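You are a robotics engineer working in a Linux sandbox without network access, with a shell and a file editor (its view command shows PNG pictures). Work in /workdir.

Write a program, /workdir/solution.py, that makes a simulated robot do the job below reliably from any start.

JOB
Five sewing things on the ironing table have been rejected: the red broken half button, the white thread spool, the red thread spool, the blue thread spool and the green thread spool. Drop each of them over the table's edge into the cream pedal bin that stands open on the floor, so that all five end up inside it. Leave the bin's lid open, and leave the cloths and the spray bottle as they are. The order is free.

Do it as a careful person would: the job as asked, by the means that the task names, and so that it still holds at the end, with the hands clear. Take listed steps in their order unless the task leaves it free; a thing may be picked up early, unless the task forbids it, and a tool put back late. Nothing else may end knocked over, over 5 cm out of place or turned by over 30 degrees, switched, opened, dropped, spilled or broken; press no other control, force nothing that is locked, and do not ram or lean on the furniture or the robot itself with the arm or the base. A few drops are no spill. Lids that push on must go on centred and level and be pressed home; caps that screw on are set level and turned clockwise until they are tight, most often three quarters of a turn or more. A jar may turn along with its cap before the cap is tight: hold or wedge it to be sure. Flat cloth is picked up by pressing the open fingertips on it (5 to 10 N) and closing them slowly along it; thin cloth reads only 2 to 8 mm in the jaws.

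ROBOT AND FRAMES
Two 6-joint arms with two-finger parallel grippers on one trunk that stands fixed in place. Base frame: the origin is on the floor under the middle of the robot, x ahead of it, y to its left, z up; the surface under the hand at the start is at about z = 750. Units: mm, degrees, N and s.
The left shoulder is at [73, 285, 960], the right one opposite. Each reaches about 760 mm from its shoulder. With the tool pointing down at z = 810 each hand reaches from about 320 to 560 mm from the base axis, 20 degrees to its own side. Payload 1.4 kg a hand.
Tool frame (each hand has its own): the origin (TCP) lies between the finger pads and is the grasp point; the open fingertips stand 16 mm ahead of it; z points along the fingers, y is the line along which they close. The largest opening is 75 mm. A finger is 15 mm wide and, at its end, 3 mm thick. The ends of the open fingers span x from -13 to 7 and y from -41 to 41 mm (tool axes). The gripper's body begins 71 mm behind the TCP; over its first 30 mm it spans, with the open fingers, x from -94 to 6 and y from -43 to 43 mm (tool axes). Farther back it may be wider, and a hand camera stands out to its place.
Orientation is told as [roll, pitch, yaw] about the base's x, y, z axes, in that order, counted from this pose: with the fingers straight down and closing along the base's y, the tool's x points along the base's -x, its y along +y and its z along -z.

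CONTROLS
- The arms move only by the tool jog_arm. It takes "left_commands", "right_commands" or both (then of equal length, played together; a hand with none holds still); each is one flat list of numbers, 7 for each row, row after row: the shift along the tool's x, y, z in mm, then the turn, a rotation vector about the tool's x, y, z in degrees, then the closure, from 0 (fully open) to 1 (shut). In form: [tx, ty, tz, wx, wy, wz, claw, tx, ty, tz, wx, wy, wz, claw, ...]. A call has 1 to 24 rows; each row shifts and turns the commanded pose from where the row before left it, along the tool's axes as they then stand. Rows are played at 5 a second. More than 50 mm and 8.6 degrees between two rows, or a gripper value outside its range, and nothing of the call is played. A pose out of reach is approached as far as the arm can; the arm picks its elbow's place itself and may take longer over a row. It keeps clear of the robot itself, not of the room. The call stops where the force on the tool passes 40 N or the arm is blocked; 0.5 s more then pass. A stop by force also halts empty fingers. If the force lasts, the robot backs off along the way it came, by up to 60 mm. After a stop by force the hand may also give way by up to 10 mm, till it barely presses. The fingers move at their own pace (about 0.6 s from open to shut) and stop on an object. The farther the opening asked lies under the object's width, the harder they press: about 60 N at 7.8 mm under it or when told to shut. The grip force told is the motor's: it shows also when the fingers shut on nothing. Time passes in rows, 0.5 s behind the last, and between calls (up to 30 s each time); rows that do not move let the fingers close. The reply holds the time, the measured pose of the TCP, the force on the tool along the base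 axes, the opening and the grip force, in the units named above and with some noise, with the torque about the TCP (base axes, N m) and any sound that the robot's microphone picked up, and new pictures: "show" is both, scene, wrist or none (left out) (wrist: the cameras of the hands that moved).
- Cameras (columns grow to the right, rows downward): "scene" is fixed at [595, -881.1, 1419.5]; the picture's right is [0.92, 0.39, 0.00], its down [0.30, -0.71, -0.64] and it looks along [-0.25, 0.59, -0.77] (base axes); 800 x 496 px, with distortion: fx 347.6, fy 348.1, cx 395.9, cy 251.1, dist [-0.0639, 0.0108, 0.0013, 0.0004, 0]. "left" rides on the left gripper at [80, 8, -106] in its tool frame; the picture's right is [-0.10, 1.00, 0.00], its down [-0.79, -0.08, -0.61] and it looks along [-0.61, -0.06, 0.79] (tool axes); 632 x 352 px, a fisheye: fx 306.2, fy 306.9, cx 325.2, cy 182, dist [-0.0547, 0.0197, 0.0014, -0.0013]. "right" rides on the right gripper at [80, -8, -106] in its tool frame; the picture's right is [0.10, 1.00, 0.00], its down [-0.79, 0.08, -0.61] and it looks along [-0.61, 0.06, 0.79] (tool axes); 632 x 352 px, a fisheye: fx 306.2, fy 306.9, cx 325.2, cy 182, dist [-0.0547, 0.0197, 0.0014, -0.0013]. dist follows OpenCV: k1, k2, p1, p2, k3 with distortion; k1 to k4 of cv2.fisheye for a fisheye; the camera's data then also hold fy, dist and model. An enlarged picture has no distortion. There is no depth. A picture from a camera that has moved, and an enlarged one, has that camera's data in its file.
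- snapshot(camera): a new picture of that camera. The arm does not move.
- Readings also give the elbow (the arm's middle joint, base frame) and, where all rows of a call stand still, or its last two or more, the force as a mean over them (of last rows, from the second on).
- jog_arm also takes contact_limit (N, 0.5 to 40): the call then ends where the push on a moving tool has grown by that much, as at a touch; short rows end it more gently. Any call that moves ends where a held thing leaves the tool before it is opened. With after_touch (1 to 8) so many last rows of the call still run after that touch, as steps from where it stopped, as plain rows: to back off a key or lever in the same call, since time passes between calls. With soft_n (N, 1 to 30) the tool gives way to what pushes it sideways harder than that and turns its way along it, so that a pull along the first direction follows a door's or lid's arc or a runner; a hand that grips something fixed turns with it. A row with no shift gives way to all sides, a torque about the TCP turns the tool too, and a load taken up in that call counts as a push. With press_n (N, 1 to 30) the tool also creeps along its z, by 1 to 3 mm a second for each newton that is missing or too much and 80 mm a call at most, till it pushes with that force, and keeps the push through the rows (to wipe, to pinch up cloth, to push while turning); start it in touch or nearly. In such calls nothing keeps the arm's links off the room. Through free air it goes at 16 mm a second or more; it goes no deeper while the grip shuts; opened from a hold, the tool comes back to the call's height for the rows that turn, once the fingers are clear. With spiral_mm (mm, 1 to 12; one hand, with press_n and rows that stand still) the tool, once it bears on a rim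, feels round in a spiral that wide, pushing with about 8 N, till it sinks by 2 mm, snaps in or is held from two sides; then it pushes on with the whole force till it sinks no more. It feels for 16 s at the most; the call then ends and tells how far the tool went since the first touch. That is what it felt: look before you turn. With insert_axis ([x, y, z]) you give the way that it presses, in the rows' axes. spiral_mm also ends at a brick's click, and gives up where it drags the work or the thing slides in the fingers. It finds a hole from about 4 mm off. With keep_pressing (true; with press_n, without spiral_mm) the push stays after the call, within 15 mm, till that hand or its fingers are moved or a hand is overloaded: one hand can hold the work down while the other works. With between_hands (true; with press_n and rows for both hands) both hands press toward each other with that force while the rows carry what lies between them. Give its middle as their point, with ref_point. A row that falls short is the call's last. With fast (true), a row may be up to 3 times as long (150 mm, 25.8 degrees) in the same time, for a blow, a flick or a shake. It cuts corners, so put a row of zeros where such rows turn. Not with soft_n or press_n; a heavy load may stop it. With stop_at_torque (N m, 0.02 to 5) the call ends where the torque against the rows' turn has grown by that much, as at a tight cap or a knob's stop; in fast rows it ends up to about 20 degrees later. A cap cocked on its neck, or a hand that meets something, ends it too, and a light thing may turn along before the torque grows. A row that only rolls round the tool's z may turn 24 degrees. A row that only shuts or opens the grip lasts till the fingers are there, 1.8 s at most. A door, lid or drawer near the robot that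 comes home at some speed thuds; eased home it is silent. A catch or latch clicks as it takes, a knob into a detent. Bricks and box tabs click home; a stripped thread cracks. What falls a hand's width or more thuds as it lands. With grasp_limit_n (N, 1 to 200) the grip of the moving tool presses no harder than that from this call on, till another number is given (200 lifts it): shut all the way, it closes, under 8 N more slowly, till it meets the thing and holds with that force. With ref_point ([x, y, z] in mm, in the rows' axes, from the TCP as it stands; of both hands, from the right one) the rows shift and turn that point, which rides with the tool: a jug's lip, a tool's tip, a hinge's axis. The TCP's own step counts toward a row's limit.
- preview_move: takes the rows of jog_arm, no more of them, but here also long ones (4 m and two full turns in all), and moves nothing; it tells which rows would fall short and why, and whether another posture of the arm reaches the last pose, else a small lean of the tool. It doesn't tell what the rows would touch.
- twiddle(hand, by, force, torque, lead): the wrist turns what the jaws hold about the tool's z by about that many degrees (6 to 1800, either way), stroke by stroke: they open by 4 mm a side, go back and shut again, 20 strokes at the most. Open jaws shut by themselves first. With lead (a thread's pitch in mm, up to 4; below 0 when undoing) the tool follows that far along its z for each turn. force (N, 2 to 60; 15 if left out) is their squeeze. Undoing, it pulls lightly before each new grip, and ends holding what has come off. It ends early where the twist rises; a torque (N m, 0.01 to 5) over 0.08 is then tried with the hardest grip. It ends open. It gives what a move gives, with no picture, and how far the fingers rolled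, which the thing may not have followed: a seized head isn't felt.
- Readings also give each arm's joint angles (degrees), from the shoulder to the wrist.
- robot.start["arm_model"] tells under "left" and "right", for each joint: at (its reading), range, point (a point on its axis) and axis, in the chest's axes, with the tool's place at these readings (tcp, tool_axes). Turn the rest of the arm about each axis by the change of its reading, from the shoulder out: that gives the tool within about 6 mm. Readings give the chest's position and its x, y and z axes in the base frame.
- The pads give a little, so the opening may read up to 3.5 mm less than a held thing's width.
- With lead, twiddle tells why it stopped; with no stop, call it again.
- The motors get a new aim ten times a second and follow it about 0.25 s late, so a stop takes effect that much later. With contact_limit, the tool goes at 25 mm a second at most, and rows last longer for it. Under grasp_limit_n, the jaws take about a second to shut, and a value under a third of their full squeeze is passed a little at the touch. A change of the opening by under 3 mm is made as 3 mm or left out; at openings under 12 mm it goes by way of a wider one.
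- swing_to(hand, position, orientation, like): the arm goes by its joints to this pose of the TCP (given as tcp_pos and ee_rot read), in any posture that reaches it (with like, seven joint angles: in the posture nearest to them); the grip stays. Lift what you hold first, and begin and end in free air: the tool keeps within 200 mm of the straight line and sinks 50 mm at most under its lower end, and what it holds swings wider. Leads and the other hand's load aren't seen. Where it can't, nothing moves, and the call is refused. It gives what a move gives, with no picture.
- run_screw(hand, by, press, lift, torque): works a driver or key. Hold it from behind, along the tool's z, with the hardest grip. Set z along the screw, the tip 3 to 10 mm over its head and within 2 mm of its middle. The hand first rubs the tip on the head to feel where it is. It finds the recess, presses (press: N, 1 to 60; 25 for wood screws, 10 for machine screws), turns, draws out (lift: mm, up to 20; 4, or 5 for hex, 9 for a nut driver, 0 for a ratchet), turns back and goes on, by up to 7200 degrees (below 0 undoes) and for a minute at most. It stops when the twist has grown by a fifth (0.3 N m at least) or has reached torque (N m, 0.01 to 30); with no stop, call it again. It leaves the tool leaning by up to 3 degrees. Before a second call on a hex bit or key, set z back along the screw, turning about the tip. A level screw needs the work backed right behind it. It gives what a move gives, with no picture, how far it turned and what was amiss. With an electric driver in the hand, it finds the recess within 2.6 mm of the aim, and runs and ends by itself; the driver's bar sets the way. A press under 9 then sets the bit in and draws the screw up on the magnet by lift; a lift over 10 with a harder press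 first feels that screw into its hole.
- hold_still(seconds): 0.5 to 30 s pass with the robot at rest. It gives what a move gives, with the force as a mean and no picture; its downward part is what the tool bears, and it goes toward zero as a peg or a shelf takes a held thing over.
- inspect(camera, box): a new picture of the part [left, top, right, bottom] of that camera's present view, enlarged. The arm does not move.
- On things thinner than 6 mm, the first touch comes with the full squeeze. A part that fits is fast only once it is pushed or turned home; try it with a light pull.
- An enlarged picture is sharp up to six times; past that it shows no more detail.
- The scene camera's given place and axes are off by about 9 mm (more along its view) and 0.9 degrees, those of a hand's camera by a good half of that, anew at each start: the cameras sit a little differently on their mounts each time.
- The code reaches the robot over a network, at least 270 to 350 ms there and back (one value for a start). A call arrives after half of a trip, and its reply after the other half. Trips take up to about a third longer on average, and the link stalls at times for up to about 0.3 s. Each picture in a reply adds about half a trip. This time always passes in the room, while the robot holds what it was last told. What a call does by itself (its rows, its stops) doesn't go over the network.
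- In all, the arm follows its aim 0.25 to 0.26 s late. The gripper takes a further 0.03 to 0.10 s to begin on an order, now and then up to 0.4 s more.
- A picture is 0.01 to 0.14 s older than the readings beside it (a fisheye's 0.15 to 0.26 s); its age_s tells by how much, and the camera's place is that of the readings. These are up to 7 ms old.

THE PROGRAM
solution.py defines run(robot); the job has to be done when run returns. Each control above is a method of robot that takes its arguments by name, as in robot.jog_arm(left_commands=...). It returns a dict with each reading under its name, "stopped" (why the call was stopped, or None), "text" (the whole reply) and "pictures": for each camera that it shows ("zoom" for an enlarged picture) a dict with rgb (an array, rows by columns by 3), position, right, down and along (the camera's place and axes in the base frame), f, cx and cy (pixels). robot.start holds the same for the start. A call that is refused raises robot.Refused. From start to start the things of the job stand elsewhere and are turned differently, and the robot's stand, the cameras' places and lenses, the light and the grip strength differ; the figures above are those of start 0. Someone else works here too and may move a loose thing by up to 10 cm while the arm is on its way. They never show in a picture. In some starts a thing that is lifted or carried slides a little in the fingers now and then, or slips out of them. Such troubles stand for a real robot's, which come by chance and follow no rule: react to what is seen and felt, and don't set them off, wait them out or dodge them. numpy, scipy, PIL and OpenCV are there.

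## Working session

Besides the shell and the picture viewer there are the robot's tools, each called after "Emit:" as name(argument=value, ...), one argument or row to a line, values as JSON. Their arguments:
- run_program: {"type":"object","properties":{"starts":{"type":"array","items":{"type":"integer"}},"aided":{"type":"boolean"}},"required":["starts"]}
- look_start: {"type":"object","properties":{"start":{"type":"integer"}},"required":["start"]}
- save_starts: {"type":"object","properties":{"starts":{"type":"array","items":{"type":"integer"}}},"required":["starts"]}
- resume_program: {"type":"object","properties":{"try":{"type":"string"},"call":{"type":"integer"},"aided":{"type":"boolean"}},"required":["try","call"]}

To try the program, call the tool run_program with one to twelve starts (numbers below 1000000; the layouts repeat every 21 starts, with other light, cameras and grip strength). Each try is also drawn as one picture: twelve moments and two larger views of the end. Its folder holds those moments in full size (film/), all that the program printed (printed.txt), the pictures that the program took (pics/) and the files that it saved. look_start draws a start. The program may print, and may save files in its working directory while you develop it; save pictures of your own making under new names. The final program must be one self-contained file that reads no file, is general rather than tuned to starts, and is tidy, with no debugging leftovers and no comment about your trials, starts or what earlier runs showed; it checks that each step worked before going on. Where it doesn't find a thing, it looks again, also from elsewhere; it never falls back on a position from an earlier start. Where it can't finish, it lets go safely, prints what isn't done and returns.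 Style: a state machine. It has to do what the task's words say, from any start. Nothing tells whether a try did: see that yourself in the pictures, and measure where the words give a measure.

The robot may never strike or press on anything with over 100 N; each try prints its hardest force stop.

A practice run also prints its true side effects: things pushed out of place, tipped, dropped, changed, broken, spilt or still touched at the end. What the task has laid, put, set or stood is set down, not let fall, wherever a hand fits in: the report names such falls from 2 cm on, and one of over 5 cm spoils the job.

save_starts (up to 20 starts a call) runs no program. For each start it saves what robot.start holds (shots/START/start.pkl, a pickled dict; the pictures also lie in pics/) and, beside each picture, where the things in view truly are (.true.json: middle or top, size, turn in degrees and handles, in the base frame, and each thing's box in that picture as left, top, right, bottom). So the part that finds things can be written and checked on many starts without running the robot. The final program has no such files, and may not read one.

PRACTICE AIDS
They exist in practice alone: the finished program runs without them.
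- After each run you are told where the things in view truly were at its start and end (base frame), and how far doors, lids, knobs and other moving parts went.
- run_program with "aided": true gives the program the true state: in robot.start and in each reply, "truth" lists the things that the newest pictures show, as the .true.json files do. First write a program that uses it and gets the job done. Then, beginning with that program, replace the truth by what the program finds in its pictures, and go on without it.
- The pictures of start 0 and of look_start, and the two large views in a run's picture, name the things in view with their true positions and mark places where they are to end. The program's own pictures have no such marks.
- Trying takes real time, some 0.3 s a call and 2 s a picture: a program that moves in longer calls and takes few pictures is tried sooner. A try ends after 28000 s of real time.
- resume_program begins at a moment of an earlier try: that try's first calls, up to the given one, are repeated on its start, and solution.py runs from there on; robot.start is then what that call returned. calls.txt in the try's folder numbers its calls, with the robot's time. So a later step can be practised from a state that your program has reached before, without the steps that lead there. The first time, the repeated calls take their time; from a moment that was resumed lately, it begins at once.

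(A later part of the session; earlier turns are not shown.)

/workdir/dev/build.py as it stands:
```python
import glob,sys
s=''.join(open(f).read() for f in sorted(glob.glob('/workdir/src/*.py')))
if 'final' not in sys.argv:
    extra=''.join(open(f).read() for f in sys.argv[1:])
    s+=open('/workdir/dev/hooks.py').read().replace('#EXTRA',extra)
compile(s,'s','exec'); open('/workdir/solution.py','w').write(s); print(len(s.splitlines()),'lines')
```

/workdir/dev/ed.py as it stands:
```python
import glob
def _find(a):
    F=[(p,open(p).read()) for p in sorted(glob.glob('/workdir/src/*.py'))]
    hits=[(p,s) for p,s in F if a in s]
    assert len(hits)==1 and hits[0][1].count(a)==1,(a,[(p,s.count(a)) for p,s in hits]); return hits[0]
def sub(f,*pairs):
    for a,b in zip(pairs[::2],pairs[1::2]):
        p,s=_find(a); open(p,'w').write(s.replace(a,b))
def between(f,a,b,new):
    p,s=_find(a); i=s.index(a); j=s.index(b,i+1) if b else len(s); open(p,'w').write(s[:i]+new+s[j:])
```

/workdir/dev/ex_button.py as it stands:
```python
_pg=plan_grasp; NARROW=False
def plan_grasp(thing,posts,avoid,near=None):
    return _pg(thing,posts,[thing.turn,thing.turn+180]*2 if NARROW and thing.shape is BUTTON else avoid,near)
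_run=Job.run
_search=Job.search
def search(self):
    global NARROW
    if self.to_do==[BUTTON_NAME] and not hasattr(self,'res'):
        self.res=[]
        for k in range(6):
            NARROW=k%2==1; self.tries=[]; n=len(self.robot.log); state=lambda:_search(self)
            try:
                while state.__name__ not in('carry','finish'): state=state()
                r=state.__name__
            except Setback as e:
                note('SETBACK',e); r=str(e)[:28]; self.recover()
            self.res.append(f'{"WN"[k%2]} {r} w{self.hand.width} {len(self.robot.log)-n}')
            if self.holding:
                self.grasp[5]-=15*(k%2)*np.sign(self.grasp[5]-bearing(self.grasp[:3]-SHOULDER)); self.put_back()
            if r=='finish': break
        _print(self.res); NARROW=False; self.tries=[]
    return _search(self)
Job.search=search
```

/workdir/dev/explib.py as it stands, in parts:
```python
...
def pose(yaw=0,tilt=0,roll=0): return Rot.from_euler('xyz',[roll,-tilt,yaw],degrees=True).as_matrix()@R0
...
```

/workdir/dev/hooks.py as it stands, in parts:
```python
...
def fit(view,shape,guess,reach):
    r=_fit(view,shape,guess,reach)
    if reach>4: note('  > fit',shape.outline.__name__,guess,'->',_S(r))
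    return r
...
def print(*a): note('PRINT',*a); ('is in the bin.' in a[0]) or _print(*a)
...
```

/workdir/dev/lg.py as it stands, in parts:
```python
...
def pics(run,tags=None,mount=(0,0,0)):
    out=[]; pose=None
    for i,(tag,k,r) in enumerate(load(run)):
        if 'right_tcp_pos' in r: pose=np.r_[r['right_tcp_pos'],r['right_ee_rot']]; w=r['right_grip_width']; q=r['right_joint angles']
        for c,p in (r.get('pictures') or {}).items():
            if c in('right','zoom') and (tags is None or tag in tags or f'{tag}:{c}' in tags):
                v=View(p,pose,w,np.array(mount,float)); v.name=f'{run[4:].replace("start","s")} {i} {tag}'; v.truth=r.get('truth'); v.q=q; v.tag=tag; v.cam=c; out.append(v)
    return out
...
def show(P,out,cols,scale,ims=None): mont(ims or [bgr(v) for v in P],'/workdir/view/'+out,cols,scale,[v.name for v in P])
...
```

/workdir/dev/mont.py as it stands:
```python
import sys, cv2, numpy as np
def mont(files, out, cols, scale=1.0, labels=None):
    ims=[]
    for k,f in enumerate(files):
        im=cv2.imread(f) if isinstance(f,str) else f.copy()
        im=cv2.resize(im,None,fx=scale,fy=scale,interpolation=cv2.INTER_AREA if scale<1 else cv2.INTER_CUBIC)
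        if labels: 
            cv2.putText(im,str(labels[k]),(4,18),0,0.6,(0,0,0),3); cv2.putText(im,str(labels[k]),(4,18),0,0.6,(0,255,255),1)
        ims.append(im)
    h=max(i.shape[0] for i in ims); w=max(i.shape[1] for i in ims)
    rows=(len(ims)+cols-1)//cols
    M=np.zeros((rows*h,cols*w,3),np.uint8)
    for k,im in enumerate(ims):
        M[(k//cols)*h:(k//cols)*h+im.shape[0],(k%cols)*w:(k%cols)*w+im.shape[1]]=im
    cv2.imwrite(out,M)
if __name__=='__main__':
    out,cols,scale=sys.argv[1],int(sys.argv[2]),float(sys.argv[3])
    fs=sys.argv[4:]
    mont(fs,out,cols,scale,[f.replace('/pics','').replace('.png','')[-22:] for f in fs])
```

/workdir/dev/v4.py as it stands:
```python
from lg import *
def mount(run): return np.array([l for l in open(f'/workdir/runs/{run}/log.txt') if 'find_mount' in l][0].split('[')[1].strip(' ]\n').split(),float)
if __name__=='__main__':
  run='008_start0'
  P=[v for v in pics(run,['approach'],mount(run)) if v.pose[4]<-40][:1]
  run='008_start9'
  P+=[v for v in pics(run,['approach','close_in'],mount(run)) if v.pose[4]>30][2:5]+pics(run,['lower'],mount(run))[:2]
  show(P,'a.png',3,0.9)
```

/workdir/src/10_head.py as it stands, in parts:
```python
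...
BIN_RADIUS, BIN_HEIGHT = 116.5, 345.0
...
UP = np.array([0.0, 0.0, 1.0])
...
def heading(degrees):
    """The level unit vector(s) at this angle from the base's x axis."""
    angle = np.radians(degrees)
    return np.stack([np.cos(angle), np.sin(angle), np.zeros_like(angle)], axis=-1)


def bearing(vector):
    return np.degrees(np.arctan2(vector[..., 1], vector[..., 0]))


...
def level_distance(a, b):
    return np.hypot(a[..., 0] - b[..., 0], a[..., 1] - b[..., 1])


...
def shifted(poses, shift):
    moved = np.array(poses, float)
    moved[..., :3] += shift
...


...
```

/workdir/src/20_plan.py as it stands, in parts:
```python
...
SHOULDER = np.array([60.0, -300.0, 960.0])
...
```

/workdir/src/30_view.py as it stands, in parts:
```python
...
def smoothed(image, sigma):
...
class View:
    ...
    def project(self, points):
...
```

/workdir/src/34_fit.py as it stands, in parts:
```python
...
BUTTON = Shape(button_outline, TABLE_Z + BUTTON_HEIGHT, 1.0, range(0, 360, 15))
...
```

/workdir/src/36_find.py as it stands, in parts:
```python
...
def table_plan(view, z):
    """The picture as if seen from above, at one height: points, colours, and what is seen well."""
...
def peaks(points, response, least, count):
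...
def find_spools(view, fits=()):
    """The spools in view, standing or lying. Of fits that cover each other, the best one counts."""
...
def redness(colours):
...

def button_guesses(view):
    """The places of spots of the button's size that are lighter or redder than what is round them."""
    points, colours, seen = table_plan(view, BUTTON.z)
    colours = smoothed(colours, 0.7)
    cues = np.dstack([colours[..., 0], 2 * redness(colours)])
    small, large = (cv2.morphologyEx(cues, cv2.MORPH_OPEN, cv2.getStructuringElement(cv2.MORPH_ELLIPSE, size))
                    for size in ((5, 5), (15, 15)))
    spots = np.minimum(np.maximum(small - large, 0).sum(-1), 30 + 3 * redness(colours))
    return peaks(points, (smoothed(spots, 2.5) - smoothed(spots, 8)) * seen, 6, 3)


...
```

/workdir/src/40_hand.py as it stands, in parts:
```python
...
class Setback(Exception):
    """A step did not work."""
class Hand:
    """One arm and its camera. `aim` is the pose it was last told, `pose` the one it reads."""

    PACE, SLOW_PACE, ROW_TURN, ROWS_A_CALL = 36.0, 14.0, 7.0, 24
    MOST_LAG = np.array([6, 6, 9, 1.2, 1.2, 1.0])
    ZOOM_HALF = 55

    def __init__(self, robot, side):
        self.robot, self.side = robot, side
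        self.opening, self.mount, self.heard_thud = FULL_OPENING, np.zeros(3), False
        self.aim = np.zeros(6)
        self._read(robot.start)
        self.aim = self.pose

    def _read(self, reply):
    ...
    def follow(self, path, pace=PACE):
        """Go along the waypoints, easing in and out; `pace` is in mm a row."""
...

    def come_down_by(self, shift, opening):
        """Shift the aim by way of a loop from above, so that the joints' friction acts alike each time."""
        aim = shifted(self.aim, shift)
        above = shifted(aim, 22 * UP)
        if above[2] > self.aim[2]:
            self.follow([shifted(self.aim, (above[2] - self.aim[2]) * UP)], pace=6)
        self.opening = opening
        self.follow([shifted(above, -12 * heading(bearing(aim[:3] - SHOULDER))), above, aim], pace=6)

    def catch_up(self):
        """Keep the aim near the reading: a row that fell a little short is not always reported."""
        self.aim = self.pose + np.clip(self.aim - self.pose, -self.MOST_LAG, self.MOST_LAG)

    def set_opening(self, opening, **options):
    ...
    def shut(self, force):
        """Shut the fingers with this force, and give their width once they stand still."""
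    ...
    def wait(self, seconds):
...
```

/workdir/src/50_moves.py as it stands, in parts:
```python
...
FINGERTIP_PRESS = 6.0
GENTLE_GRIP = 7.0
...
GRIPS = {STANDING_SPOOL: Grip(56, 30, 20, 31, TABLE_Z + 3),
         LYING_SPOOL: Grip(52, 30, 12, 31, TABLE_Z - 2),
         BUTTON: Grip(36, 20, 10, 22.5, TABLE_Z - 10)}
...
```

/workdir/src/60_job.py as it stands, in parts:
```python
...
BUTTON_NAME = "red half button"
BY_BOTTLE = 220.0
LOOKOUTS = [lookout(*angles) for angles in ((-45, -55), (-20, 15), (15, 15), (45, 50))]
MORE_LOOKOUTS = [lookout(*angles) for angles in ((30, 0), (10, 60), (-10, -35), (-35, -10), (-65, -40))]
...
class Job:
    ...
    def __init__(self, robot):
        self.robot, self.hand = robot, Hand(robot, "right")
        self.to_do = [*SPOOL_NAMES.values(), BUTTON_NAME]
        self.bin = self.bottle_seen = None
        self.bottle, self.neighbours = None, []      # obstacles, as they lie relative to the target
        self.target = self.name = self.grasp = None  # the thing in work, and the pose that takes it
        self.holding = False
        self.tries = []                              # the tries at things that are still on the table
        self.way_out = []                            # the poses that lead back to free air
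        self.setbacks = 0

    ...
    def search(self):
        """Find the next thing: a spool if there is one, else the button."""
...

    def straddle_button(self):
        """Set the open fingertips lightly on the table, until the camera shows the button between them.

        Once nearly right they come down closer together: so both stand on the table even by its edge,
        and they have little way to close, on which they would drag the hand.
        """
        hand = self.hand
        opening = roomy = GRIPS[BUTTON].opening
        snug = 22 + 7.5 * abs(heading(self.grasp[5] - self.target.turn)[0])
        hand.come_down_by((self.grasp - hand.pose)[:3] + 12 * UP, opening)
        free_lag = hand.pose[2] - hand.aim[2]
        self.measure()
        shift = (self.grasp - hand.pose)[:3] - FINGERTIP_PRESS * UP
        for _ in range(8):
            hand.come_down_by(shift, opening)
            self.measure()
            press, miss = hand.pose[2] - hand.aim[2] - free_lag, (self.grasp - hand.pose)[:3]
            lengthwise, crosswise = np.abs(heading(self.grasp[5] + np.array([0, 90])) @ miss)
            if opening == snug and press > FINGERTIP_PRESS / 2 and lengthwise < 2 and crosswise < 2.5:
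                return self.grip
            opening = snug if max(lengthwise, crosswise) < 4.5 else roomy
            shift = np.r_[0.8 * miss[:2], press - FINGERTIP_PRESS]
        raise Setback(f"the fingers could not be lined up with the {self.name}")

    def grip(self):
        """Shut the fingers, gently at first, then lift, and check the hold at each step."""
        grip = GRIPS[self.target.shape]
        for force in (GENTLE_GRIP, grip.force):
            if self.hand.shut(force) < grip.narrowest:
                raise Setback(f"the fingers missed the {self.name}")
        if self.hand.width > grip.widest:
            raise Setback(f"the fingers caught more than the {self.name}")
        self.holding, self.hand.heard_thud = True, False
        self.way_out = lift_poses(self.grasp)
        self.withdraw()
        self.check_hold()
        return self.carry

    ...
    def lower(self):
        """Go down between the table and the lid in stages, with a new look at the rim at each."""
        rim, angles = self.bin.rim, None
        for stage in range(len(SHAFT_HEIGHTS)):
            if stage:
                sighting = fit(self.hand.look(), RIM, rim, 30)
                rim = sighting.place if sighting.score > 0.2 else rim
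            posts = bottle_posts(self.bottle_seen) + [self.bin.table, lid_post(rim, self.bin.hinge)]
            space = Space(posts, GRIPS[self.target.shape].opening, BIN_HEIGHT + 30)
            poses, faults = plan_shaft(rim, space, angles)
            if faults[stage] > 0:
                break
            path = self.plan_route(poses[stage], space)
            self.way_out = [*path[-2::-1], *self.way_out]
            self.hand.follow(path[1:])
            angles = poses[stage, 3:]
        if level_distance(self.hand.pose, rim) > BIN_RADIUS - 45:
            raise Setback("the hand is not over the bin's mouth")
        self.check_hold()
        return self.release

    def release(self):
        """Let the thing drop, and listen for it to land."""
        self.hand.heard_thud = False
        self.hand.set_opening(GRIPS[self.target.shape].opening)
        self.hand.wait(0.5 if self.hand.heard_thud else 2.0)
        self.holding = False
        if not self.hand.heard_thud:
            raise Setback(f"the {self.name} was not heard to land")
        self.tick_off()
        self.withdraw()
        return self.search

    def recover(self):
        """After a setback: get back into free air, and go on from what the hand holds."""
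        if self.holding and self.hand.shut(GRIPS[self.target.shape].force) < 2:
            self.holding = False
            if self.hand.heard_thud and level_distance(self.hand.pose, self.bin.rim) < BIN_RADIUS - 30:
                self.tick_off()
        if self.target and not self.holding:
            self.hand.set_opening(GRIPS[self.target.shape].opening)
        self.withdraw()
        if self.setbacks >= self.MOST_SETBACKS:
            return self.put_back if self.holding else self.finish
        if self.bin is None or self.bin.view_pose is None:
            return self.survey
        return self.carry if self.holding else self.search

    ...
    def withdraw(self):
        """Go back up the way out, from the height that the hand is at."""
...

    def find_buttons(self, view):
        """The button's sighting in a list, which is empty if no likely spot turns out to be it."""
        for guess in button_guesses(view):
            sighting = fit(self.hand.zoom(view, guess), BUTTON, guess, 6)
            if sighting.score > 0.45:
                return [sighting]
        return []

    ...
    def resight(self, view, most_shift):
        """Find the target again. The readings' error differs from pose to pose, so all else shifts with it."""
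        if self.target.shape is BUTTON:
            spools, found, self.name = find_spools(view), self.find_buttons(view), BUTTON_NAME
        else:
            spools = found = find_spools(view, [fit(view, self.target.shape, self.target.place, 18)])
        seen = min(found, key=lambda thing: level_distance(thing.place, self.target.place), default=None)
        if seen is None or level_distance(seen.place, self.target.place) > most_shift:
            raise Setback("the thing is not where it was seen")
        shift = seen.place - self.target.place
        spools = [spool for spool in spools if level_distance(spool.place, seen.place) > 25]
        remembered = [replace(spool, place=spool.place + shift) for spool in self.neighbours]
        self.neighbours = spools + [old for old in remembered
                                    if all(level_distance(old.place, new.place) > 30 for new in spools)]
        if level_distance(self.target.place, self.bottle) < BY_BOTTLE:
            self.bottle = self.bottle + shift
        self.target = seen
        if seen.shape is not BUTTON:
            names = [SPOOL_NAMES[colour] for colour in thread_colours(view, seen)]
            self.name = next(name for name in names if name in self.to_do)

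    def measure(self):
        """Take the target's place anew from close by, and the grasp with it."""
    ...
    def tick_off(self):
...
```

View /workdir/view/a.png

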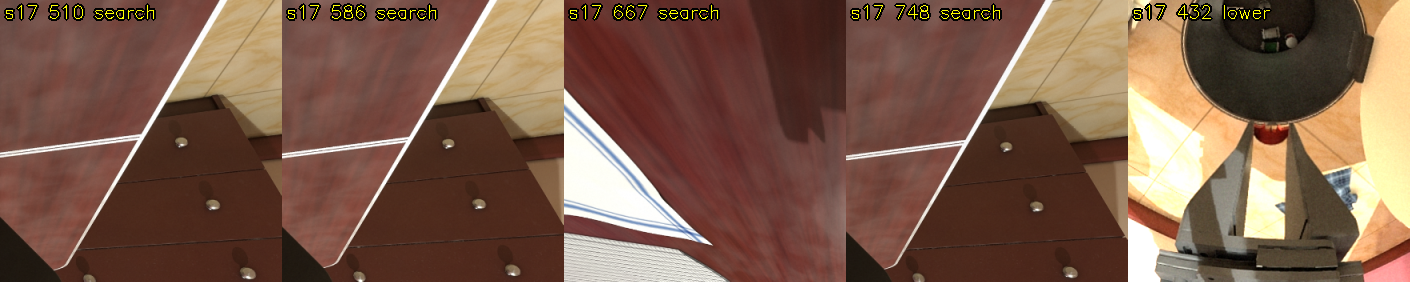

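```bash
cd /workdir; grep -v "snapshot\|inspect$" runs/012_start12/log.txt | grep -B12 -A6 -m1 "not where" | cut -c1-170; echo; grep -v "snapshot\|inspect$" runs/012_start7/log.txt | grep -A22 -m1 "SETBACK" | tail -12| cut -c1-130; echo;  grep -v "snapshot\|inspect$" runs/011_start6/log.txt | grep -B9 -m1 "SETBACK" | cut -c1-150; grep -h "> fit button" runs/01[0-2]*/log.txt | sed 's/.* s//' | awk '{h[int($1*20)/20]++} END{for(k in h) print k,h[k]}' | sort -n | tail -10 | paste -sd' '
```

```text
   #17 t=41.2 [ 246.5 -398.3 1014.9    0.2    0.1  -28.1] F [-3.9, 0.6, -3.0] w 75.0  
  > find_bottle [ 354. -459.  908.] 0.54
  > find_spools ['s[ 369.9 -312.1  808.2] t1 s0.56', 's[453.5 -51.6 788.6] t0 s0.44', 's[ 412.4 -152.9  796. ] t-1 s0.41', 's[366.6 -61.  785.2] t0 s0.39']
STATE approach
  > plan_grasp [ 0.  -4.8 32.3]
   #19 t=47.7 [443.6 -60.  907.3   0.1  -5.   31.9] F [-9.3, -6.1, -2.6] w 56.0  
  > fit standing_outline [453.5 -51.6 792. ] -> s[458.  -68.  778.2] t-0 s0.12
  > find_spools ['s[405.6 -19.8 798.8] t1 s0.59']
  > plan_grasp [ 0.  -3.9 32.8]
   #21 t=52.3 [401.8 -23.5 841.9   0.2  -3.1  33. ] F [6.7, 5.2, 1.3] w 56.0  
  > fit standing_outline [405.6 -19.8 798.8] -> s[394.  -23.  795.1] t-1 s0.21
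  > find_spools ['s[469.6  21.5 800.1] t-1 s0.61']
PRINT approach: the thing is not where it was seen
STATE recover
   #23 t=56.2 [401.5 -23.7 841.1   0.2  -3.1  33. ] F [5.6, 3.8, -0.9] w 56.0  
STATE search
   #24 t=60.1 [ 243.4 -399.2 1012.1   -0.5    0.6  -28.1] F [-0.8, 1.0, -2.4] w 75.0  
  > find_bottle [ 354. -459.  908.] 0.55
  > find_spools ['s[ 369.7 -313.2  808.6] t0 s0.54', 's[529.7  -4.3 796.3] t-0 s0.41', 's[ 413.4 -153.7  795.8] t-0 s0.40', 's[367.2 -62.6 786.6] t-0 s0.40']

  > fit button_outline [697.5 166.5 753. ] -> b[690.5 165.2 758.1] t254 s0.35
   #138 t=321.3 [ 261.3 -246.5 1013.6    0.2    0.4   14.7] F [-3.2, -1.8, -3.1] w 74.9  
  > find_spools []
  > button_guesses [[ 300.  -160.5  753. ] [ 384.  -436.5  753. ] [ 430.5 -585.   753. ]]
  > fit button_outline [ 300.  -160.5  753. ] -> b[ 305.5 -160.8  745.4] t136 s0.66
STATE approach
  > plan_grasp [-0.  -0.  45.7]
   #141 t=327.1 [ 304.1 -157.5  896.4    0.1   -0.1   45.3] F [-0.5, -2.3, 0.2] w 35.6  
  > find_spools []
  > button_guesses [[ 304.5 -160.5  753. ] [ 576.  -394.5  753. ] [ 394.5 -357.   753. ]]
  > fit button_outline [ 304.5 -160.5  753. ] -> b[ 307.8 -163.3  749.4] t136 s0.76
  > plan_grasp [-0.   0.  45.5]

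  > fit button_outline [412.5 -46.5 753. ] -> b[419.3 -36.4 746.3] t238 s0.56
STATE approach
  > plan_grasp [-0.5 -8.4 56.8]
   #67 t=133.8 [408.9 -55.2 896.1  -0.9  -8.5  56.4] F [-8.5, -6.4, -2.0] w 36.0  
  > find_spools ['s[525.3 -80.7 802. ] t3 s0.59', 's[ 592.2 -110.7  805.5] t-0 s0.55', 's[488.  -22.6 798.2] t-0 s0.40']
  > button_guesses [[625.5 -94.5 753. ] [132.  291.  753. ] [136.5 223.5 753. ]]
  > fit button_outline [625.5 -94.5 753. ] -> b[ 642.8 -105.9  740.5] t-30 s0.20
  > fit button_outline [132. 291. 753.] -> b[133.9 286.8 753.5] t258 s0.31
  > fit button_outline [136.5 223.5 753. ] -> b[141.4 219.3 753.3] t259 s0.28
SETBACK the thing is not where it was seen
0.35 64 0.4 21 0.45 14 0.5 18 0.55 37 0.6 85 0.65 97 0.7 71 0.75 48 0.8 7
```

```bash
cd /workdir/dev; cat > edit.py <<'EOF'
from ed import *
between('','    def come_down_by(self','    def catch_up','''    def come_down_by(self, shift):
        """Shift the aim by way of a loop from above, so that the joints' friction acts alike each time."""
        aim = shifted(self.aim, shift)
        above = shifted(aim, self.LOOP_HEIGHT * UP)
        rise = shifted(self.aim, max(above[2] - self.aim[2], 0) * UP)
        self.follow([rise, shifted(above, -12 * heading(bearing(aim[:3] - SHOULDER))), above], pace=8)
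        self.follow([aim], pace=6)

''')
sub('','    ZOOM_HALF = 55\n','    LOOP_HEIGHT, ZOOM_HALF = 36.0, 55\n')
between('','    def straddle_button(self):','    def grip(self):','''    def straddle_button(self):
        """Set the open fingertips lightly on the table, until the camera shows the button between them.

        After a failed grip they come down closer together, as one may have stood beyond the table's edge.
        """
        hand = self.hand
        across_diameter = abs(heading(self.grasp[5] - self.target.turn)[0])
        hand.opening = 27 + across_diameter * (3.5 if self.failed_grips else 9)
        hand.come_down_by((self.grasp - hand.pose)[:3] + 12 * UP)
        free_lag = hand.pose[2] - hand.aim[2]
        self.measure()
        shift = (self.grasp - hand.pose)[:3] - FINGERTIP_PRESS * UP
        for _ in range(5):
            hand.come_down_by(shift)
            self.measure()
            press, miss = hand.pose[2] - hand.aim[2] - free_lag, (self.grasp - hand.pose)[:3]
            if press > FINGERTIP_PRESS / 2 and np.abs(heading(self.grasp[5] + np.array([0, 90])) @ miss).max() < 3:
                return self.grip
            shift = np.r_[0.8 * miss[:2], press - FINGERTIP_PRESS]
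        raise Setback(f"the fingers could not be lined up with the {self.name}")

''')
sub('','''        if self.hand.width > grip.widest:
''','''        if self.hand.width > grip.widest:
            self.caught_edge = self.target.shape is BUTTON
''','(3.5 if self.failed_grips else 9)','(3.5 if self.caught_edge else 9)',
'After a failed grip they come down closer together, as one may have stood beyond the table\'s edge.',
'They come down closer together if one of them has caught on something, such as the table\'s edge.',
'        self.holding = False\n        self.tries = []','        self.holding = self.caught_edge = False\n        self.tries = []',
'if sighting.score > 0.45:','if sighting.score > 0.5:')
between('','    def release(self):','    def recover(self):','''    def release(self):
        """Let the thing drop. If it isn't heard to land, shut the fingers again to see that they are empty."""
        self.hand.heard_thud = False
        self.hand.set_opening(GRIPS[self.target.shape].opening)
        self.hand.wait(1.0)
        if not self.hand.heard_thud and self.hand.shut(GENTLE_GRIP) > 2:
            raise Setback(f"the {self.name} is still in the fingers")
        self.holding = False
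        self.tick_off()
        self.withdraw()
        return self.search

''')
sub('','''            if self.hand.heard_thud and level_distance(self.hand.pose, self.bin.rim) < BIN_RADIUS - 30:
''','''            if level_distance(self.hand.pose, self.bin.rim) < OVER_THE_MOUTH:
''','> BIN_RADIUS - 45:','> OVER_THE_MOUTH:','BY_BOTTLE = 220.0\n','BY_BOTTLE, OVER_THE_MOUTH = 220.0, BIN_RADIUS - 45\n',
'        self.holding, self.hand.heard_thud = True, False\n','        self.holding = True\n')
EOF
python edit.py; cat > w6.py <<'EOF'
from lg import *
from v4 import mount
run='011_start6'
P=[p for p in pics(run,['approach'],mount(run)) if p.cam=='right' and 66<int(p.name.split()[1])<70]
run='012_start12'
P+=[p for p in pics(run,['carry','inspect_bin'],mount(run)) if p.cam=='right'][:3]
show(P,'a.png',2,0.9)
EOF
python w6.py; grep -h -A2 "STATE carry" ../runs/012*/log.txt | grep "#" | tail -4
```

```text
   #99 t=247.5 [ 265.8 -646.   838.5   -1.4   13.4  -28.1] F [-4.4, 6.1, 0.0] w 25.4  
   #100 snapshot
   #333 t=667.5 [ 216.7 -498.8  831.2  -16.9   -6.5   53. ] F [-1.2, 4.2, -0.7] w 20.8  
   #334 t=671.5 [ 264.9 -645.8  839.    -1.4   13.6  -28. ] F [-4.0, 5.5, -0.6] w 20.8  
```

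View /workdir/view/a.png

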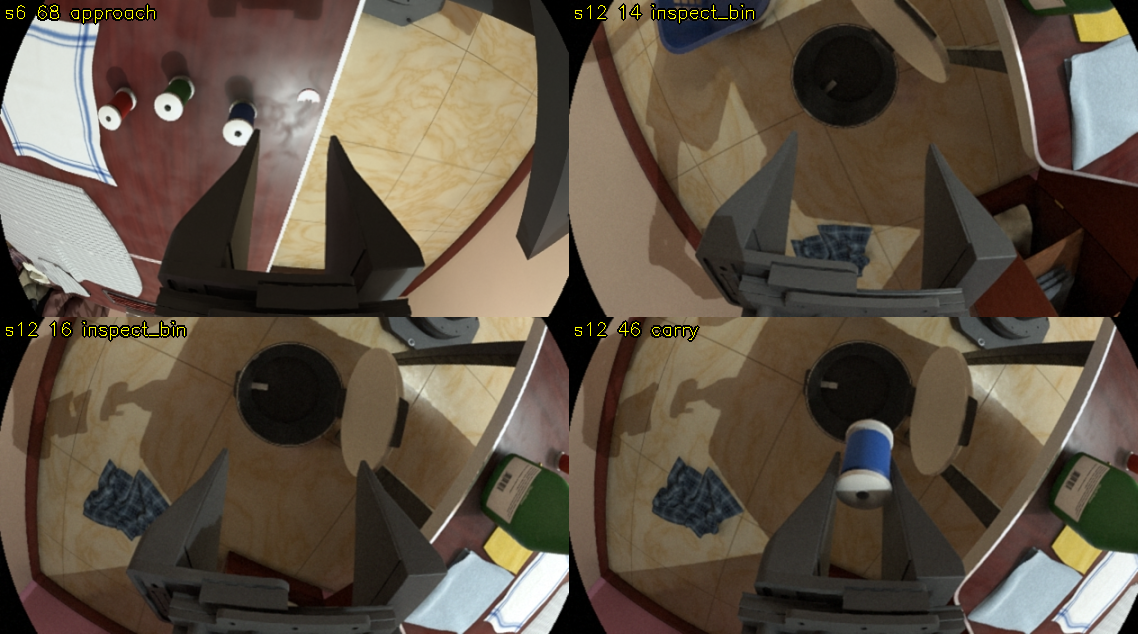

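```bash
cd /workdir/dev; cat > edit.py <<'EOF'
from ed import *
sub('','''def button_guesses(view):
    """The places of spots of the button's size that are lighter or redder than what is round them."""
''','''def button_guesses(view, around, reach):
    """Spots of the button's size, within reach of a place, that are lighter or redder than what is round them."""
''','''    return peaks(points, (smoothed(spots, 2.5) - smoothed(spots, 8)) * seen, 6, 3)
''','''    near = level_distance(points, around) < reach
    return peaks(points, (smoothed(spots, 2.5) - smoothed(spots, 8)) * seen * near, 3, 3)
''','    def find_buttons(self, view):','    def find_buttons(self, view, around=SHOULDER, reach=660):','in button_guesses(view):','in button_guesses(view, around, reach):',
'''            spools, found, self.name = find_spools(view), self.find_buttons(view), BUTTON_NAME
''','''            spools, self.name = find_spools(view), BUTTON_NAME
            found = self.find_buttons(view, self.target.place, most_shift + 10)
''')
EOF
python edit.py; cat > w6.py <<'EOF'
from lg import *
from v4 import mount
run='011_start6'
v=[p for p in pics(run,['approach'],mount(run)) if p.cam=='right' and 66<int(p.name.split()[1])<70][0]
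G=button_guesses(v,np.array([419,-36,753.]),110); print(G)
f=fit(v,BUTTON,G[0],6); print(f.place,f.turn,f.score)
EOF
python w6.py; python build.py ex_button.py
```

```text
[[346.5 -66.  753. ]
 [423.   -1.5 753. ]
 [445.5  60.  753. ]]
[347.9 -70.7 745.2] 181.91250685122455 0.1299112861204338
1363 lines
```

```bash
cd /workdir/dev; cat > w6.py <<'EOF'
from lg import *
from v4 import mount
run='011_start6'
v=[p for p in pics(run,['approach'],mount(run)) if p.cam=='right' and 66<int(p.name.split()[1])<70][0]
points, colours, seen = table_plan(v, BUTTON.z)
px=v.project(points); i=np.unravel_index(np.abs(px-(342+106j)).argmin(),px.shape); print(points[i])
c=smoothed(colours,0.7); sl=np.s_[i[0]-50:i[0]+50,i[1]-50:i[1]+50]
cues = np.dstack([c[..., 0], 2 * redness(c)])
small, large = (cv2.morphologyEx(cues, cv2.MORPH_OPEN, cv2.getStructuringElement(cv2.MORPH_ELLIPSE, size)) for size in ((5, 5), (15, 15)))
spots = np.minimum(np.maximum(small - large, 0).sum(-1), 30 + 3 * redness(c)); R=(smoothed(spots, 2.5) - smoothed(spots, 8))*seen
print(R[i], colours[i], colours[i[0]+9,i[1]])
g=lambda a,k:np.dstack([np.clip(a*k,0,255)]*3)
im=np.hstack([colours[sl][...,::-1],g(spots[sl],5),g(R[sl],15)]).astype(np.uint8)
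cv2.imwrite('../view/a.png',cv2.resize(im,None,fx=4,fy=4,interpolation=cv2.INTER_NEAREST))
f=fit(v,BUTTON,points[i],6); print(f.place,f.turn,f.score)
EOF
python w6.py
```

```text
[426.  -3. 753.]
14.390597 [240.3 247.2 247.3] [167.4 160.6 155.9]
[425.7  -2.1 759.5] 235.82573475202975 0.4324985187623233
```

View /workdir/view/a.png

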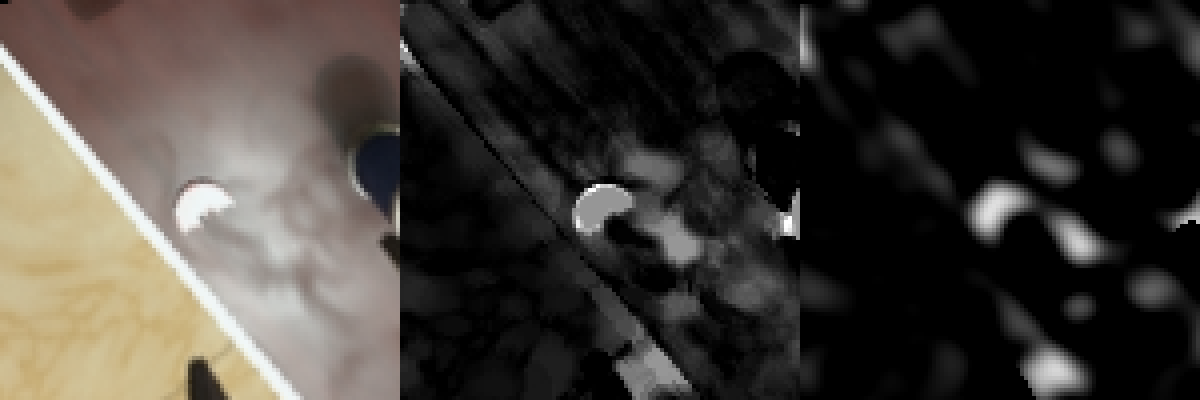

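```bash
cd /workdir/dev; sed -i 's/\* seen \* near, 3, 3)/* seen * near, 3, 4)/' ../src/36_find.py; python build.py ex_button.py
```

```text
1363 lines
```

Emit:
run_program(
  starts=[33,38,15,6],
)

```text
start 33: the program ran to its end; ended at 766 s after 382 calls; force stops 0; side effects: none; picture: runs/013_start33/film.png
truly, at the start (base frame, mm): thread spool middle [374.0, -139.0, 771.0], turned 126.0 degrees; pedal bin middle [233.0, -643.0, 172.0], turned -23.0 degrees; thread spool middle [351.0, -295.0, 771.0], turned -30.0 degrees; thread spool middle [401.0, -46.0, 771.0], turned -143.0 degrees; thread spool middle [320.0, -58.0, 771.0], turned -100.0 degrees; broken half button middle [350.0, -15.0, 752.0], turned -52.0 degrees; water spray bottle trigger middle [375.0, -467.0, 930.0], turned to -0.0 degrees (shut 0.0, open 20.0); water spray bottle middle [354.0, -445.0, 862.0], turned 135.0 degrees; yellow duster middle [434.0, -363.0, 753.0], its own corners [[438.0, -263.0, 753.0], [339.0, -358.0, 754.0], [430.0, -460.0, 753.0], [529.0, -365.0, 755.0]], 100% lying open; blue tray cloth middle [525.0, -474.0, 752.0], its own corners [[544.0, -359.0, 751.0], [535.0, -368.0, 752.0], [542.0, -368.0, 753.0], [548.0, -372.0, 753.0]], 26% lying open; handkerchief middle [637.0, -248.0, 751.0], its own corners [[640.0, -68.0, 751.0], [466.0, -229.0, 752.0], [628.0, -411.0, 752.0], [803.0, -249.0, 751.0]], 100% lying open
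truly, at the end (base frame, mm): thread spool middle [157.0, -589.0, 38.0], turned -54.0 degrees; pedal bin middle [233.0, -643.0, 172.0], turned -23.0 degrees; thread spool middle [201.0, -589.0, 45.0], turned 9.0 degrees; thread spool middle [305.0, -703.0, 38.0], turned 56.0 degrees; thread spool middle [276.0, -718.0, 38.0], turned -159.0 degrees; broken half button middle [254.0, -658.0, 26.0], turned -132.0 degrees; water spray bottle trigger middle [375.0, -467.0, 930.0], turned to -0.0 degrees (shut 0.0, open 20.0); water spray bottle middle [354.0, -445.0, 862.0], turned 135.0 degrees; yellow duster middle [434.0, -363.0, 753.0], its own corners [[438.0, -263.0, 753.0], [339.0, -358.0, 754.0], [430.0, -460.0, 753.0], [529.0, -365.0, 755.0]], 100% lying open; blue tray cloth middle [525.0, -474.0, 752.0], its own corners [[544.0, -359.0, 751.0], [535.0, -368.0, 752.0], [542.0, -368.0, 753.0], [548.0, -372.0, 753.0]], 26% lying open
truly, parts that move: water spray bottle trigger turns from 0 (shut) to 20 (open) degrees: -0 at the start, -0 to -0 on the way, -0 at the end; pedal bin lid turns from 0 (shut) to 94 (open) degrees: 94 at the start, 94 to 94 on the way, 94 at the end; pedal turns from 0 (shut) to 6 (open) degrees: -0 at the start, -0 to -0 on the way, -0 at the end
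['W the fingers caught more than w36.4 33', 'N carry w13.3 32', 'W carry w21.1 28', 'N carry w13.3 32', 'W carry w20.7 36', 'N carry w13.3 29']
All five things are in the bin.
t 766.3 calls 383

start 38: the program ran to its end; ended at 704 s after 352 calls; force stops 0; side effects: none; picture: runs/013_start38/film.png
truly, at the start (base frame, mm): thread spool middle [402.0, -244.0, 771.0], turned 157.0 degrees; pedal bin middle [300.0, -585.0, 172.0], turned -96.0 degrees; thread spool middle [455.0, -27.0, 771.0], turned 48.0 degrees; thread spool middle [579.0, -36.0, 771.0], turned -59.0 degrees; thread spool middle [315.0, -126.0, 771.0], turned -14.0 degrees; broken half button middle [417.0, 35.0, 752.0], turned -142.0 degrees; water spray bottle trigger middle [411.0, -432.0, 930.0], turned to -0.0 degrees (shut 0.0, open 20.0); water spray bottle middle [389.0, -410.0, 862.0], turned 135.0 degrees; yellow duster middle [470.0, -328.0, 753.0], its own corners [[473.0, -227.0, 753.0], [374.0, -322.0, 754.0], [465.0, -425.0, 753.0], [565.0, -330.0, 755.0]], 100% lying open; blue tray cloth middle [560.0, -438.0, 752.0], its own corners [[579.0, -324.0, 751.0], [571.0, -332.0, 752.0], [578.0, -333.0, 753.0], [583.0, -337.0, 753.0]], 26% lying open; handkerchief middle [672.0, -213.0, 751.0], its own corners [[676.0, -33.0, 751.0], [502.0, -194.0, 752.0], [664.0, -375.0, 752.0], [838.0, -214.0, 751.0]], 100% lying open
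truly, at the end (base frame, mm): thread spool middle [335.0, -663.0, 38.0], turned -1.0 degrees; pedal bin middle [300.0, -585.0, 172.0], turned -96.0 degrees; thread spool middle [356.0, -529.0, 38.0], turned -53.0 degrees; thread spool middle [259.0, -568.0, 38.0], turned 85.0 degrees; thread spool middle [374.0, -614.0, 38.0], turned 81.0 degrees; broken half button middle [293.0, -595.0, 26.0], turned -168.0 degrees; water spray bottle trigger middle [411.0, -432.0, 930.0], turned to -0.0 degrees (shut 0.0, open 20.0); water spray bottle middle [389.0, -410.0, 862.0], turned 135.0 degrees; yellow duster middle [470.0, -328.0, 753.0], its own corners [[473.0, -227.0, 753.0], [374.0, -322.0, 754.0], [465.0, -425.0, 753.0], [565.0, -330.0, 755.0]], 100% lying open; blue tray cloth middle [560.0, -438.0, 752.0], its own corners [[579.0, -324.0, 751.0], [571.0, -332.0, 752.0], [578.0, -333.0, 753.0], [583.0, -337.0, 753.0]], 26% lying open
truly, parts that move: water spray bottle trigger turns from 0 (shut) to 20 (open) degrees: -0 at the start, -0 to -0 on the way, -0 at the end; pedal bin lid turns from 0 (shut) to 94 (open) degrees: 94 at the start, 94 to 94 on the way, 94 at the end; pedal turns from 0 (shut) to 6 (open) degrees: -0 at the start, -0 to -0 on the way, -0 at the end
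approach: the thing is not where it was seen
['W carry w21.1 28', 'N carry w13.5 28', 'W carry w21.1 28', 'N carry w13.5 28', 'W carry w21.1 28', 'N carry w13.5 29']
All five things are in the bin.
t 703.8 calls 353

start 15: the program ran to its end; ended at 617 s after 299 calls; force stops 0; side effects: none; picture: runs/013_start15/film.png
truly, at the start (base frame, mm): thread spool middle [316.0, -210.0, 771.0], turned 42.0 degrees; pedal bin middle [283.0, -642.0, 172.0], turned -31.0 degrees; thread spool middle [388.0, -322.0, 771.0], turned -171.0 degrees; thread spool middle [286.0, -155.0, 771.0], turned -114.0 degrees; thread spool middle [444.0, -168.0, 771.0], turned 21.0 degrees; broken half button middle [282.0, -284.0, 752.0], turned -176.0 degrees; water spray bottle trigger middle [446.0, -467.0, 930.0], turned to -0.0 degrees (shut 0.0, open 20.0); water spray bottle middle [424.0, -445.0, 862.0], turned 135.0 degrees; yellow duster middle [505.0, -363.0, 753.0], its own corners [[509.0, -263.0, 753.0], [409.0, -357.0, 754.0], [501.0, -460.0, 753.0], [600.0, -365.0, 755.0]], 100% lying open; blue tray cloth middle [596.0, -473.0, 752.0], its own corners [[615.0, -359.0, 751.0], [606.0, -368.0, 752.0], [613.0, -368.0, 753.0], [619.0, -372.0, 753.0]], 26% lying open
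truly, at the end (base frame, mm): thread spool middle [192.0, -611.0, 45.0], turned 151.0 degrees; pedal bin middle [283.0, -642.0, 172.0], turned -31.0 degrees; thread spool middle [285.0, -681.0, 45.0], turned 94.0 degrees; thread spool middle [362.0, -690.0, 38.0], turned -47.0 degrees; thread spool middle [284.0, -609.0, 38.0], turned 75.0 degrees; broken half button middle [276.0, -659.0, 26.0], turned 18.0 degrees; water spray bottle trigger middle [446.0, -467.0, 930.0], turned to -0.0 degrees (shut 0.0, open 20.0); water spray bottle middle [424.0, -445.0, 862.0], turned 135.0 degrees; yellow duster middle [505.0, -363.0, 753.0], its own corners [[509.0, -263.0, 753.0], [409.0, -357.0, 754.0], [501.0, -460.0, 753.0], [600.0, -365.0, 755.0]], 100% lying open
truly, parts that move: water spray bottle trigger turns from 0 (shut) to 20 (open) degrees: -0 at the start, -0 to -0 on the way, -0 at the end; pedal bin lid turns from 0 (shut) to 94 (open) degrees: 94 at the start, 94 to 94 on the way, 94 at the end; pedal turns from 0 (shut) to 6 (open) degrees: -0 at the start, -0 to -0 on the way, -0 at the end
['W carry w21.0 22', 'N carry w13.6 22', 'W carry w20.9 22', 'N carry w13.4 22', 'W carry w20.9 22', 'N carry w13.4 22']
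All five things are in the bin.
t 616.6 calls 300

start 6: the program ran to its end; ended at 781 s after 411 calls; force stops 0; side effects: none; picture: runs/013_start6/film.png
truly, at the start (base frame, mm): thread spool middle [438.0, -289.0, 771.0], turned 17.0 degrees; pedal bin middle [282.0, -612.0, 172.0], turned 143.0 degrees; thread spool middle [576.0, -145.0, 771.0], turned -17.0 degrees; thread spool middle [477.0, -52.0, 771.0], turned 31.0 degrees; thread spool middle [513.0, -111.0, 771.0], turned 11.0 degrees; broken half button middle [413.0, -40.0, 752.0], turned -170.0 degrees; water spray bottle trigger middle [446.0, -467.0, 930.0], turned to -0.0 degrees (shut 0.0, open 20.0); water spray bottle middle [424.0, -445.0, 862.0], turned 135.0 degrees; yellow duster middle [505.0, -363.0, 753.0], its own corners [[509.0, -263.0, 753.0], [409.0, -358.0, 754.0], [500.0, -460.0, 753.0], [600.0, -365.0, 755.0]], 100% lying open
truly, at the end (base frame, mm): thread spool middle [307.0, -670.0, 48.0], turned -45.0 degrees; pedal bin middle [282.0, -612.0, 172.0], turned 143.0 degrees; thread spool middle [330.0, -684.0, 45.0], turned -176.0 degrees; thread spool middle [257.0, -707.0, 38.0], turned -105.0 degrees; thread spool middle [288.0, -582.0, 38.0], turned 101.0 degrees; broken half button middle [294.0, -656.0, 26.0], turned 28.0 degrees; water spray bottle trigger middle [446.0, -467.0, 930.0], turned to -0.0 degrees (shut 0.0, open 20.0); water spray bottle middle [424.0, -445.0, 862.0], turned 135.0 degrees; yellow duster middle [505.0, -363.0, 753.0], its own corners [[509.0, -263.0, 753.0], [409.0, -358.0, 754.0], [500.0, -460.0, 753.0], [600.0, -365.0, 755.0]], 100% lying open
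truly, parts that move: water spray bottle trigger turns from 0 (shut) to 20 (open) degrees: -0 at the start, -0 to -0 on the way, -0 at the end; pedal bin lid turns from 0 (shut) to 94 (open) degrees: 94 at the start, 94 to 94 on the way, 94 at the end; pedal turns from 0 (shut) to 6 (open) degrees: -0 at the start, -0 to -0 on the way, -0 at the end
['W carry w20.8 34', 'N carry w13.4 34', 'W carry w20.8 38', 'N carry w13.6 34', 'W the fingers missed the red h w36.0 33', 'N carry w13.4 38']
All five things are in the bin.
t 780.7 calls 412
```

```bash
cd /workdir; grep -v "snapshot\|inspect$" runs/013_start6/log.txt | grep -B16 -A2 -m1 "SETBACK" | sed 's/fit button_outline .* -> //' | cut -c1-150; echo; grep -v "snapshot\|inspect$" runs/013_start33/log.txt | grep -B16 -m1 "SETBACK" | sed 's/fit button_outline .* -> //' | cut -c1-150; cat > dev/st.py <<'EOF'
import re,sys,glob,numpy as np
# per button grip: final landing reading, fitted place, shift on closing, width
for f in sorted(glob.glob(sys.argv[1])):
    L=open(f).read().split('\n'); out=[]
    for i,l in enumerate(L):
        if l=='STATE grip' and 'button_outline' in L[i-1]:
            num=lambda s:np.array(re.search(r'\[(.*?)\]',s).group(1).split(),float)
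            b=num(L[i-1].split('->')[1]); p=num(L[i-4]); q=num(L[i+2]); y=np.radians(p[5])
            d=q[:2]-p[:2]; n=0; j=i
            while not L[j].startswith('STATE straddle'): n+='button_outline' in L[j]; j-=1
            out.append('n%d h%.1f l%.0f w%s'%(n-1,p[2]-15*np.cos(np.radians(p[4]))-(b[2]-3),d@[np.cos(y),np.sin(y)],L[i+2].split(' w ')[1].split()[0]))
    print(f.split('/')[1],' | '.join(out))
EOF
python dev/st.py 'runs/01[23]*/log.txt'
```

```text
  > b[438.8  -9.1 755.1] t302 s0.74
  > plan_grasp [  0.    1.3 -58. ]
   #309 t=597.8 [434.1  -9.2 828.3  -2.6   1.8 -58.5] F [4.0, 2.6, 1.1] w 36.0  
  > find_spools []
  > button_guesses [[432.  -19.5 753. ] [430.5  19.5 753. ]]
  > b[431.3 -14.7 753.6] t302 s0.71
STATE straddle_button
   #312 t=603.3 [431.4 -16.3 821.5  -1.4   1.8 -58.5] F [-8.2, -4.7, 0.1] w 36.0  
   #313 t=605.9 [431.4 -17.  788.3  -1.3   1.6 -58.2] F [-4.4, -1.5, 0.8] w 36.0  
  > b[427.  -17.1 753.9] t302 s0.71
   #316 t=609.7 [428.7 -17.6 794.4  -1.1   1.6 -58. ] F [-5.7, -3.6, 1.4] w 36.0  
   #317 t=612.4 [429.3 -18.2 768.9  -1.1   1.6 -58.1] F [1.6, 1.2, 6.3] w 35.8  
  > b[425.9 -16.8 752.9] t302 s0.71
STATE grip
   #320 t=616.9 [427.8 -17.8 768.7  -1.1   2.1 -57.9] F [0.5, 0.1, 5.2] w 0.0  
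   #321 t=618.3 [427.8 -17.8 768.7  -1.1   2.2 -57.9] F [1.7, 0.6, 6.3] w 0.0  
SETBACK the fingers missed the red half button
STATE recover
   #322 t=619.6 [422.9 -20.4 768.5  -2.4   2.3 -57.9] F [-3.7, -2.9, 6.0] w 35.8  

  > b[337.7   4.3 755.8] t36 s0.69
STATE straddle_button
   #144 t=328.3 [340.6   6.9 823.4   0.2  -0.5  36.2] F [-5.6, -6.2, 0.7] w 36.0  
   #145 t=331.0 [342.8  10.7 791.9   0.3  -1.3  36.2] F [-0.3, 0.1, 2.2] w 36.0  
  > b[337.5   2.2 754.6] t37 s0.65
   #148 t=334.8 [337.6   2.3 794.2   0.3  -1.2  36.1] F [-4.4, -3.3, 0.3] w 36.0  
   #149 t=337.6 [338.9   4.6 766.6   0.3  -1.3  36.1] F [-1.6, -0.5, 5.3] w 36.0  
  > b[337.9  -0.8 754.5] t36 s0.63
   #152 t=341.9 [335.8  -2.3 793.5   0.2  -0.8  36.2] F [-6.5, -4.6, 0.8] w 36.0  
   #153 t=344.6 [338.5   1.2 766.4   0.2  -1.3  36.2] F [-0.2, 0.4, 4.6] w 36.0  
  > b[338.2  -0.5 754.7] t36 s0.65
STATE grip
   #156 t=351.9 [337.8   2.  766.5   0.   -1.3  36.2] F [1.6, 2.4, 3.6] w 32.3  
   #157 t=353.4 [337.8   2.  766.5   0.   -1.3  36.2] F [1.0, 2.0, 4.1] w 32.3  
   #158 t=354.5 [337.4   1.7 766.4  -0.1  -1.2  36.2] F [-4.9, -1.8, 4.0] w 32.0  
   #159 t=355.9 [337.4   2.  766.4   0.   -1.3  36.2] F [-3.3, -1.1, 4.0] w 31.6  
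SETBACK the fingers caught more than the red half button
012_start12 n3 h2.0 l0 w21.1 | n2 h2.3 l1 w13.8 | n3 h3.3 l1 w21.2 | n3 h2.3 l1 w13.7 | n4 h3.1 l1 w21.3 | n4 h0.9 l-0 w24.7
012_start13 n2 h1.7 l1 w21.2 | n2 h-1.4 l0 w13.8 | n2 h-0.7 l0 w13.8 | n2 h2.0 l1 w21.0 | n2 h-0.6 l0 w13.8 | n3 h0.9 l0 w21.2
012_start17 n2 h2.1 l-0 w13.9 | n7 h0.4 l0 w21.4 | n2 h1.8 l-0 w13.9 | n2 h0.6 l-0 w21.4 | n3 h1.9 l1 w13.9 | n2 h-0.3 l-1 w21.1
012_start7 n2 h2.4 l-0 w13.9 | n2 h1.8 l-0 w21.1 | n2 h1.6 l-0 w13.9 | n2 h1.7 l-0 w21.1 | n2 h1.4 l0 w13.9 | n2 h2.1 l0 w21.1
013_start15 n1 h1.7 l0 w21.2 | n1 h1.9 l0 w14.0 | n1 h1.0 l-0 w21.3 | n1 h1.9 l0 w13.8 | n1 h1.2 l-0 w21.3 | n1 h1.3 l0 w13.6 | n1 h1.2 l-1 w21.4
013_start33 n2 h-0.3 l-0 w32.3 | n2 h2.0 l1 w13.6 | n1 h1.7 l0 w21.4 | n2 h2.4 l1 w13.6 | n3 h3.0 l0 w21.1 | n1 h2.6 l1 w13.6 | n2 h0.6 l-0 w23.5
013_start38 n1 h1.8 l-0 w21.4 | n1 h3.9 l1 w13.9 | n1 h2.0 l-0 w21.4 | n1 h4.4 l1 w13.9 | n1 h2.6 l0 w21.1 | n1 h4.2 l1 w13.9 | n1 h2.3 l-0 w21.4
013_start6 n1 h3.2 l1 w21.2 | n1 h1.9 l1 w13.6 | n2 h2.8 l-0 w21.2 | n1 h1.8 l0 w13.8 | n1 h4.0 l-1 w0.0 | n2 h2.9 l1 w13.8 | n1 h3.4 l-1 w21.2
```

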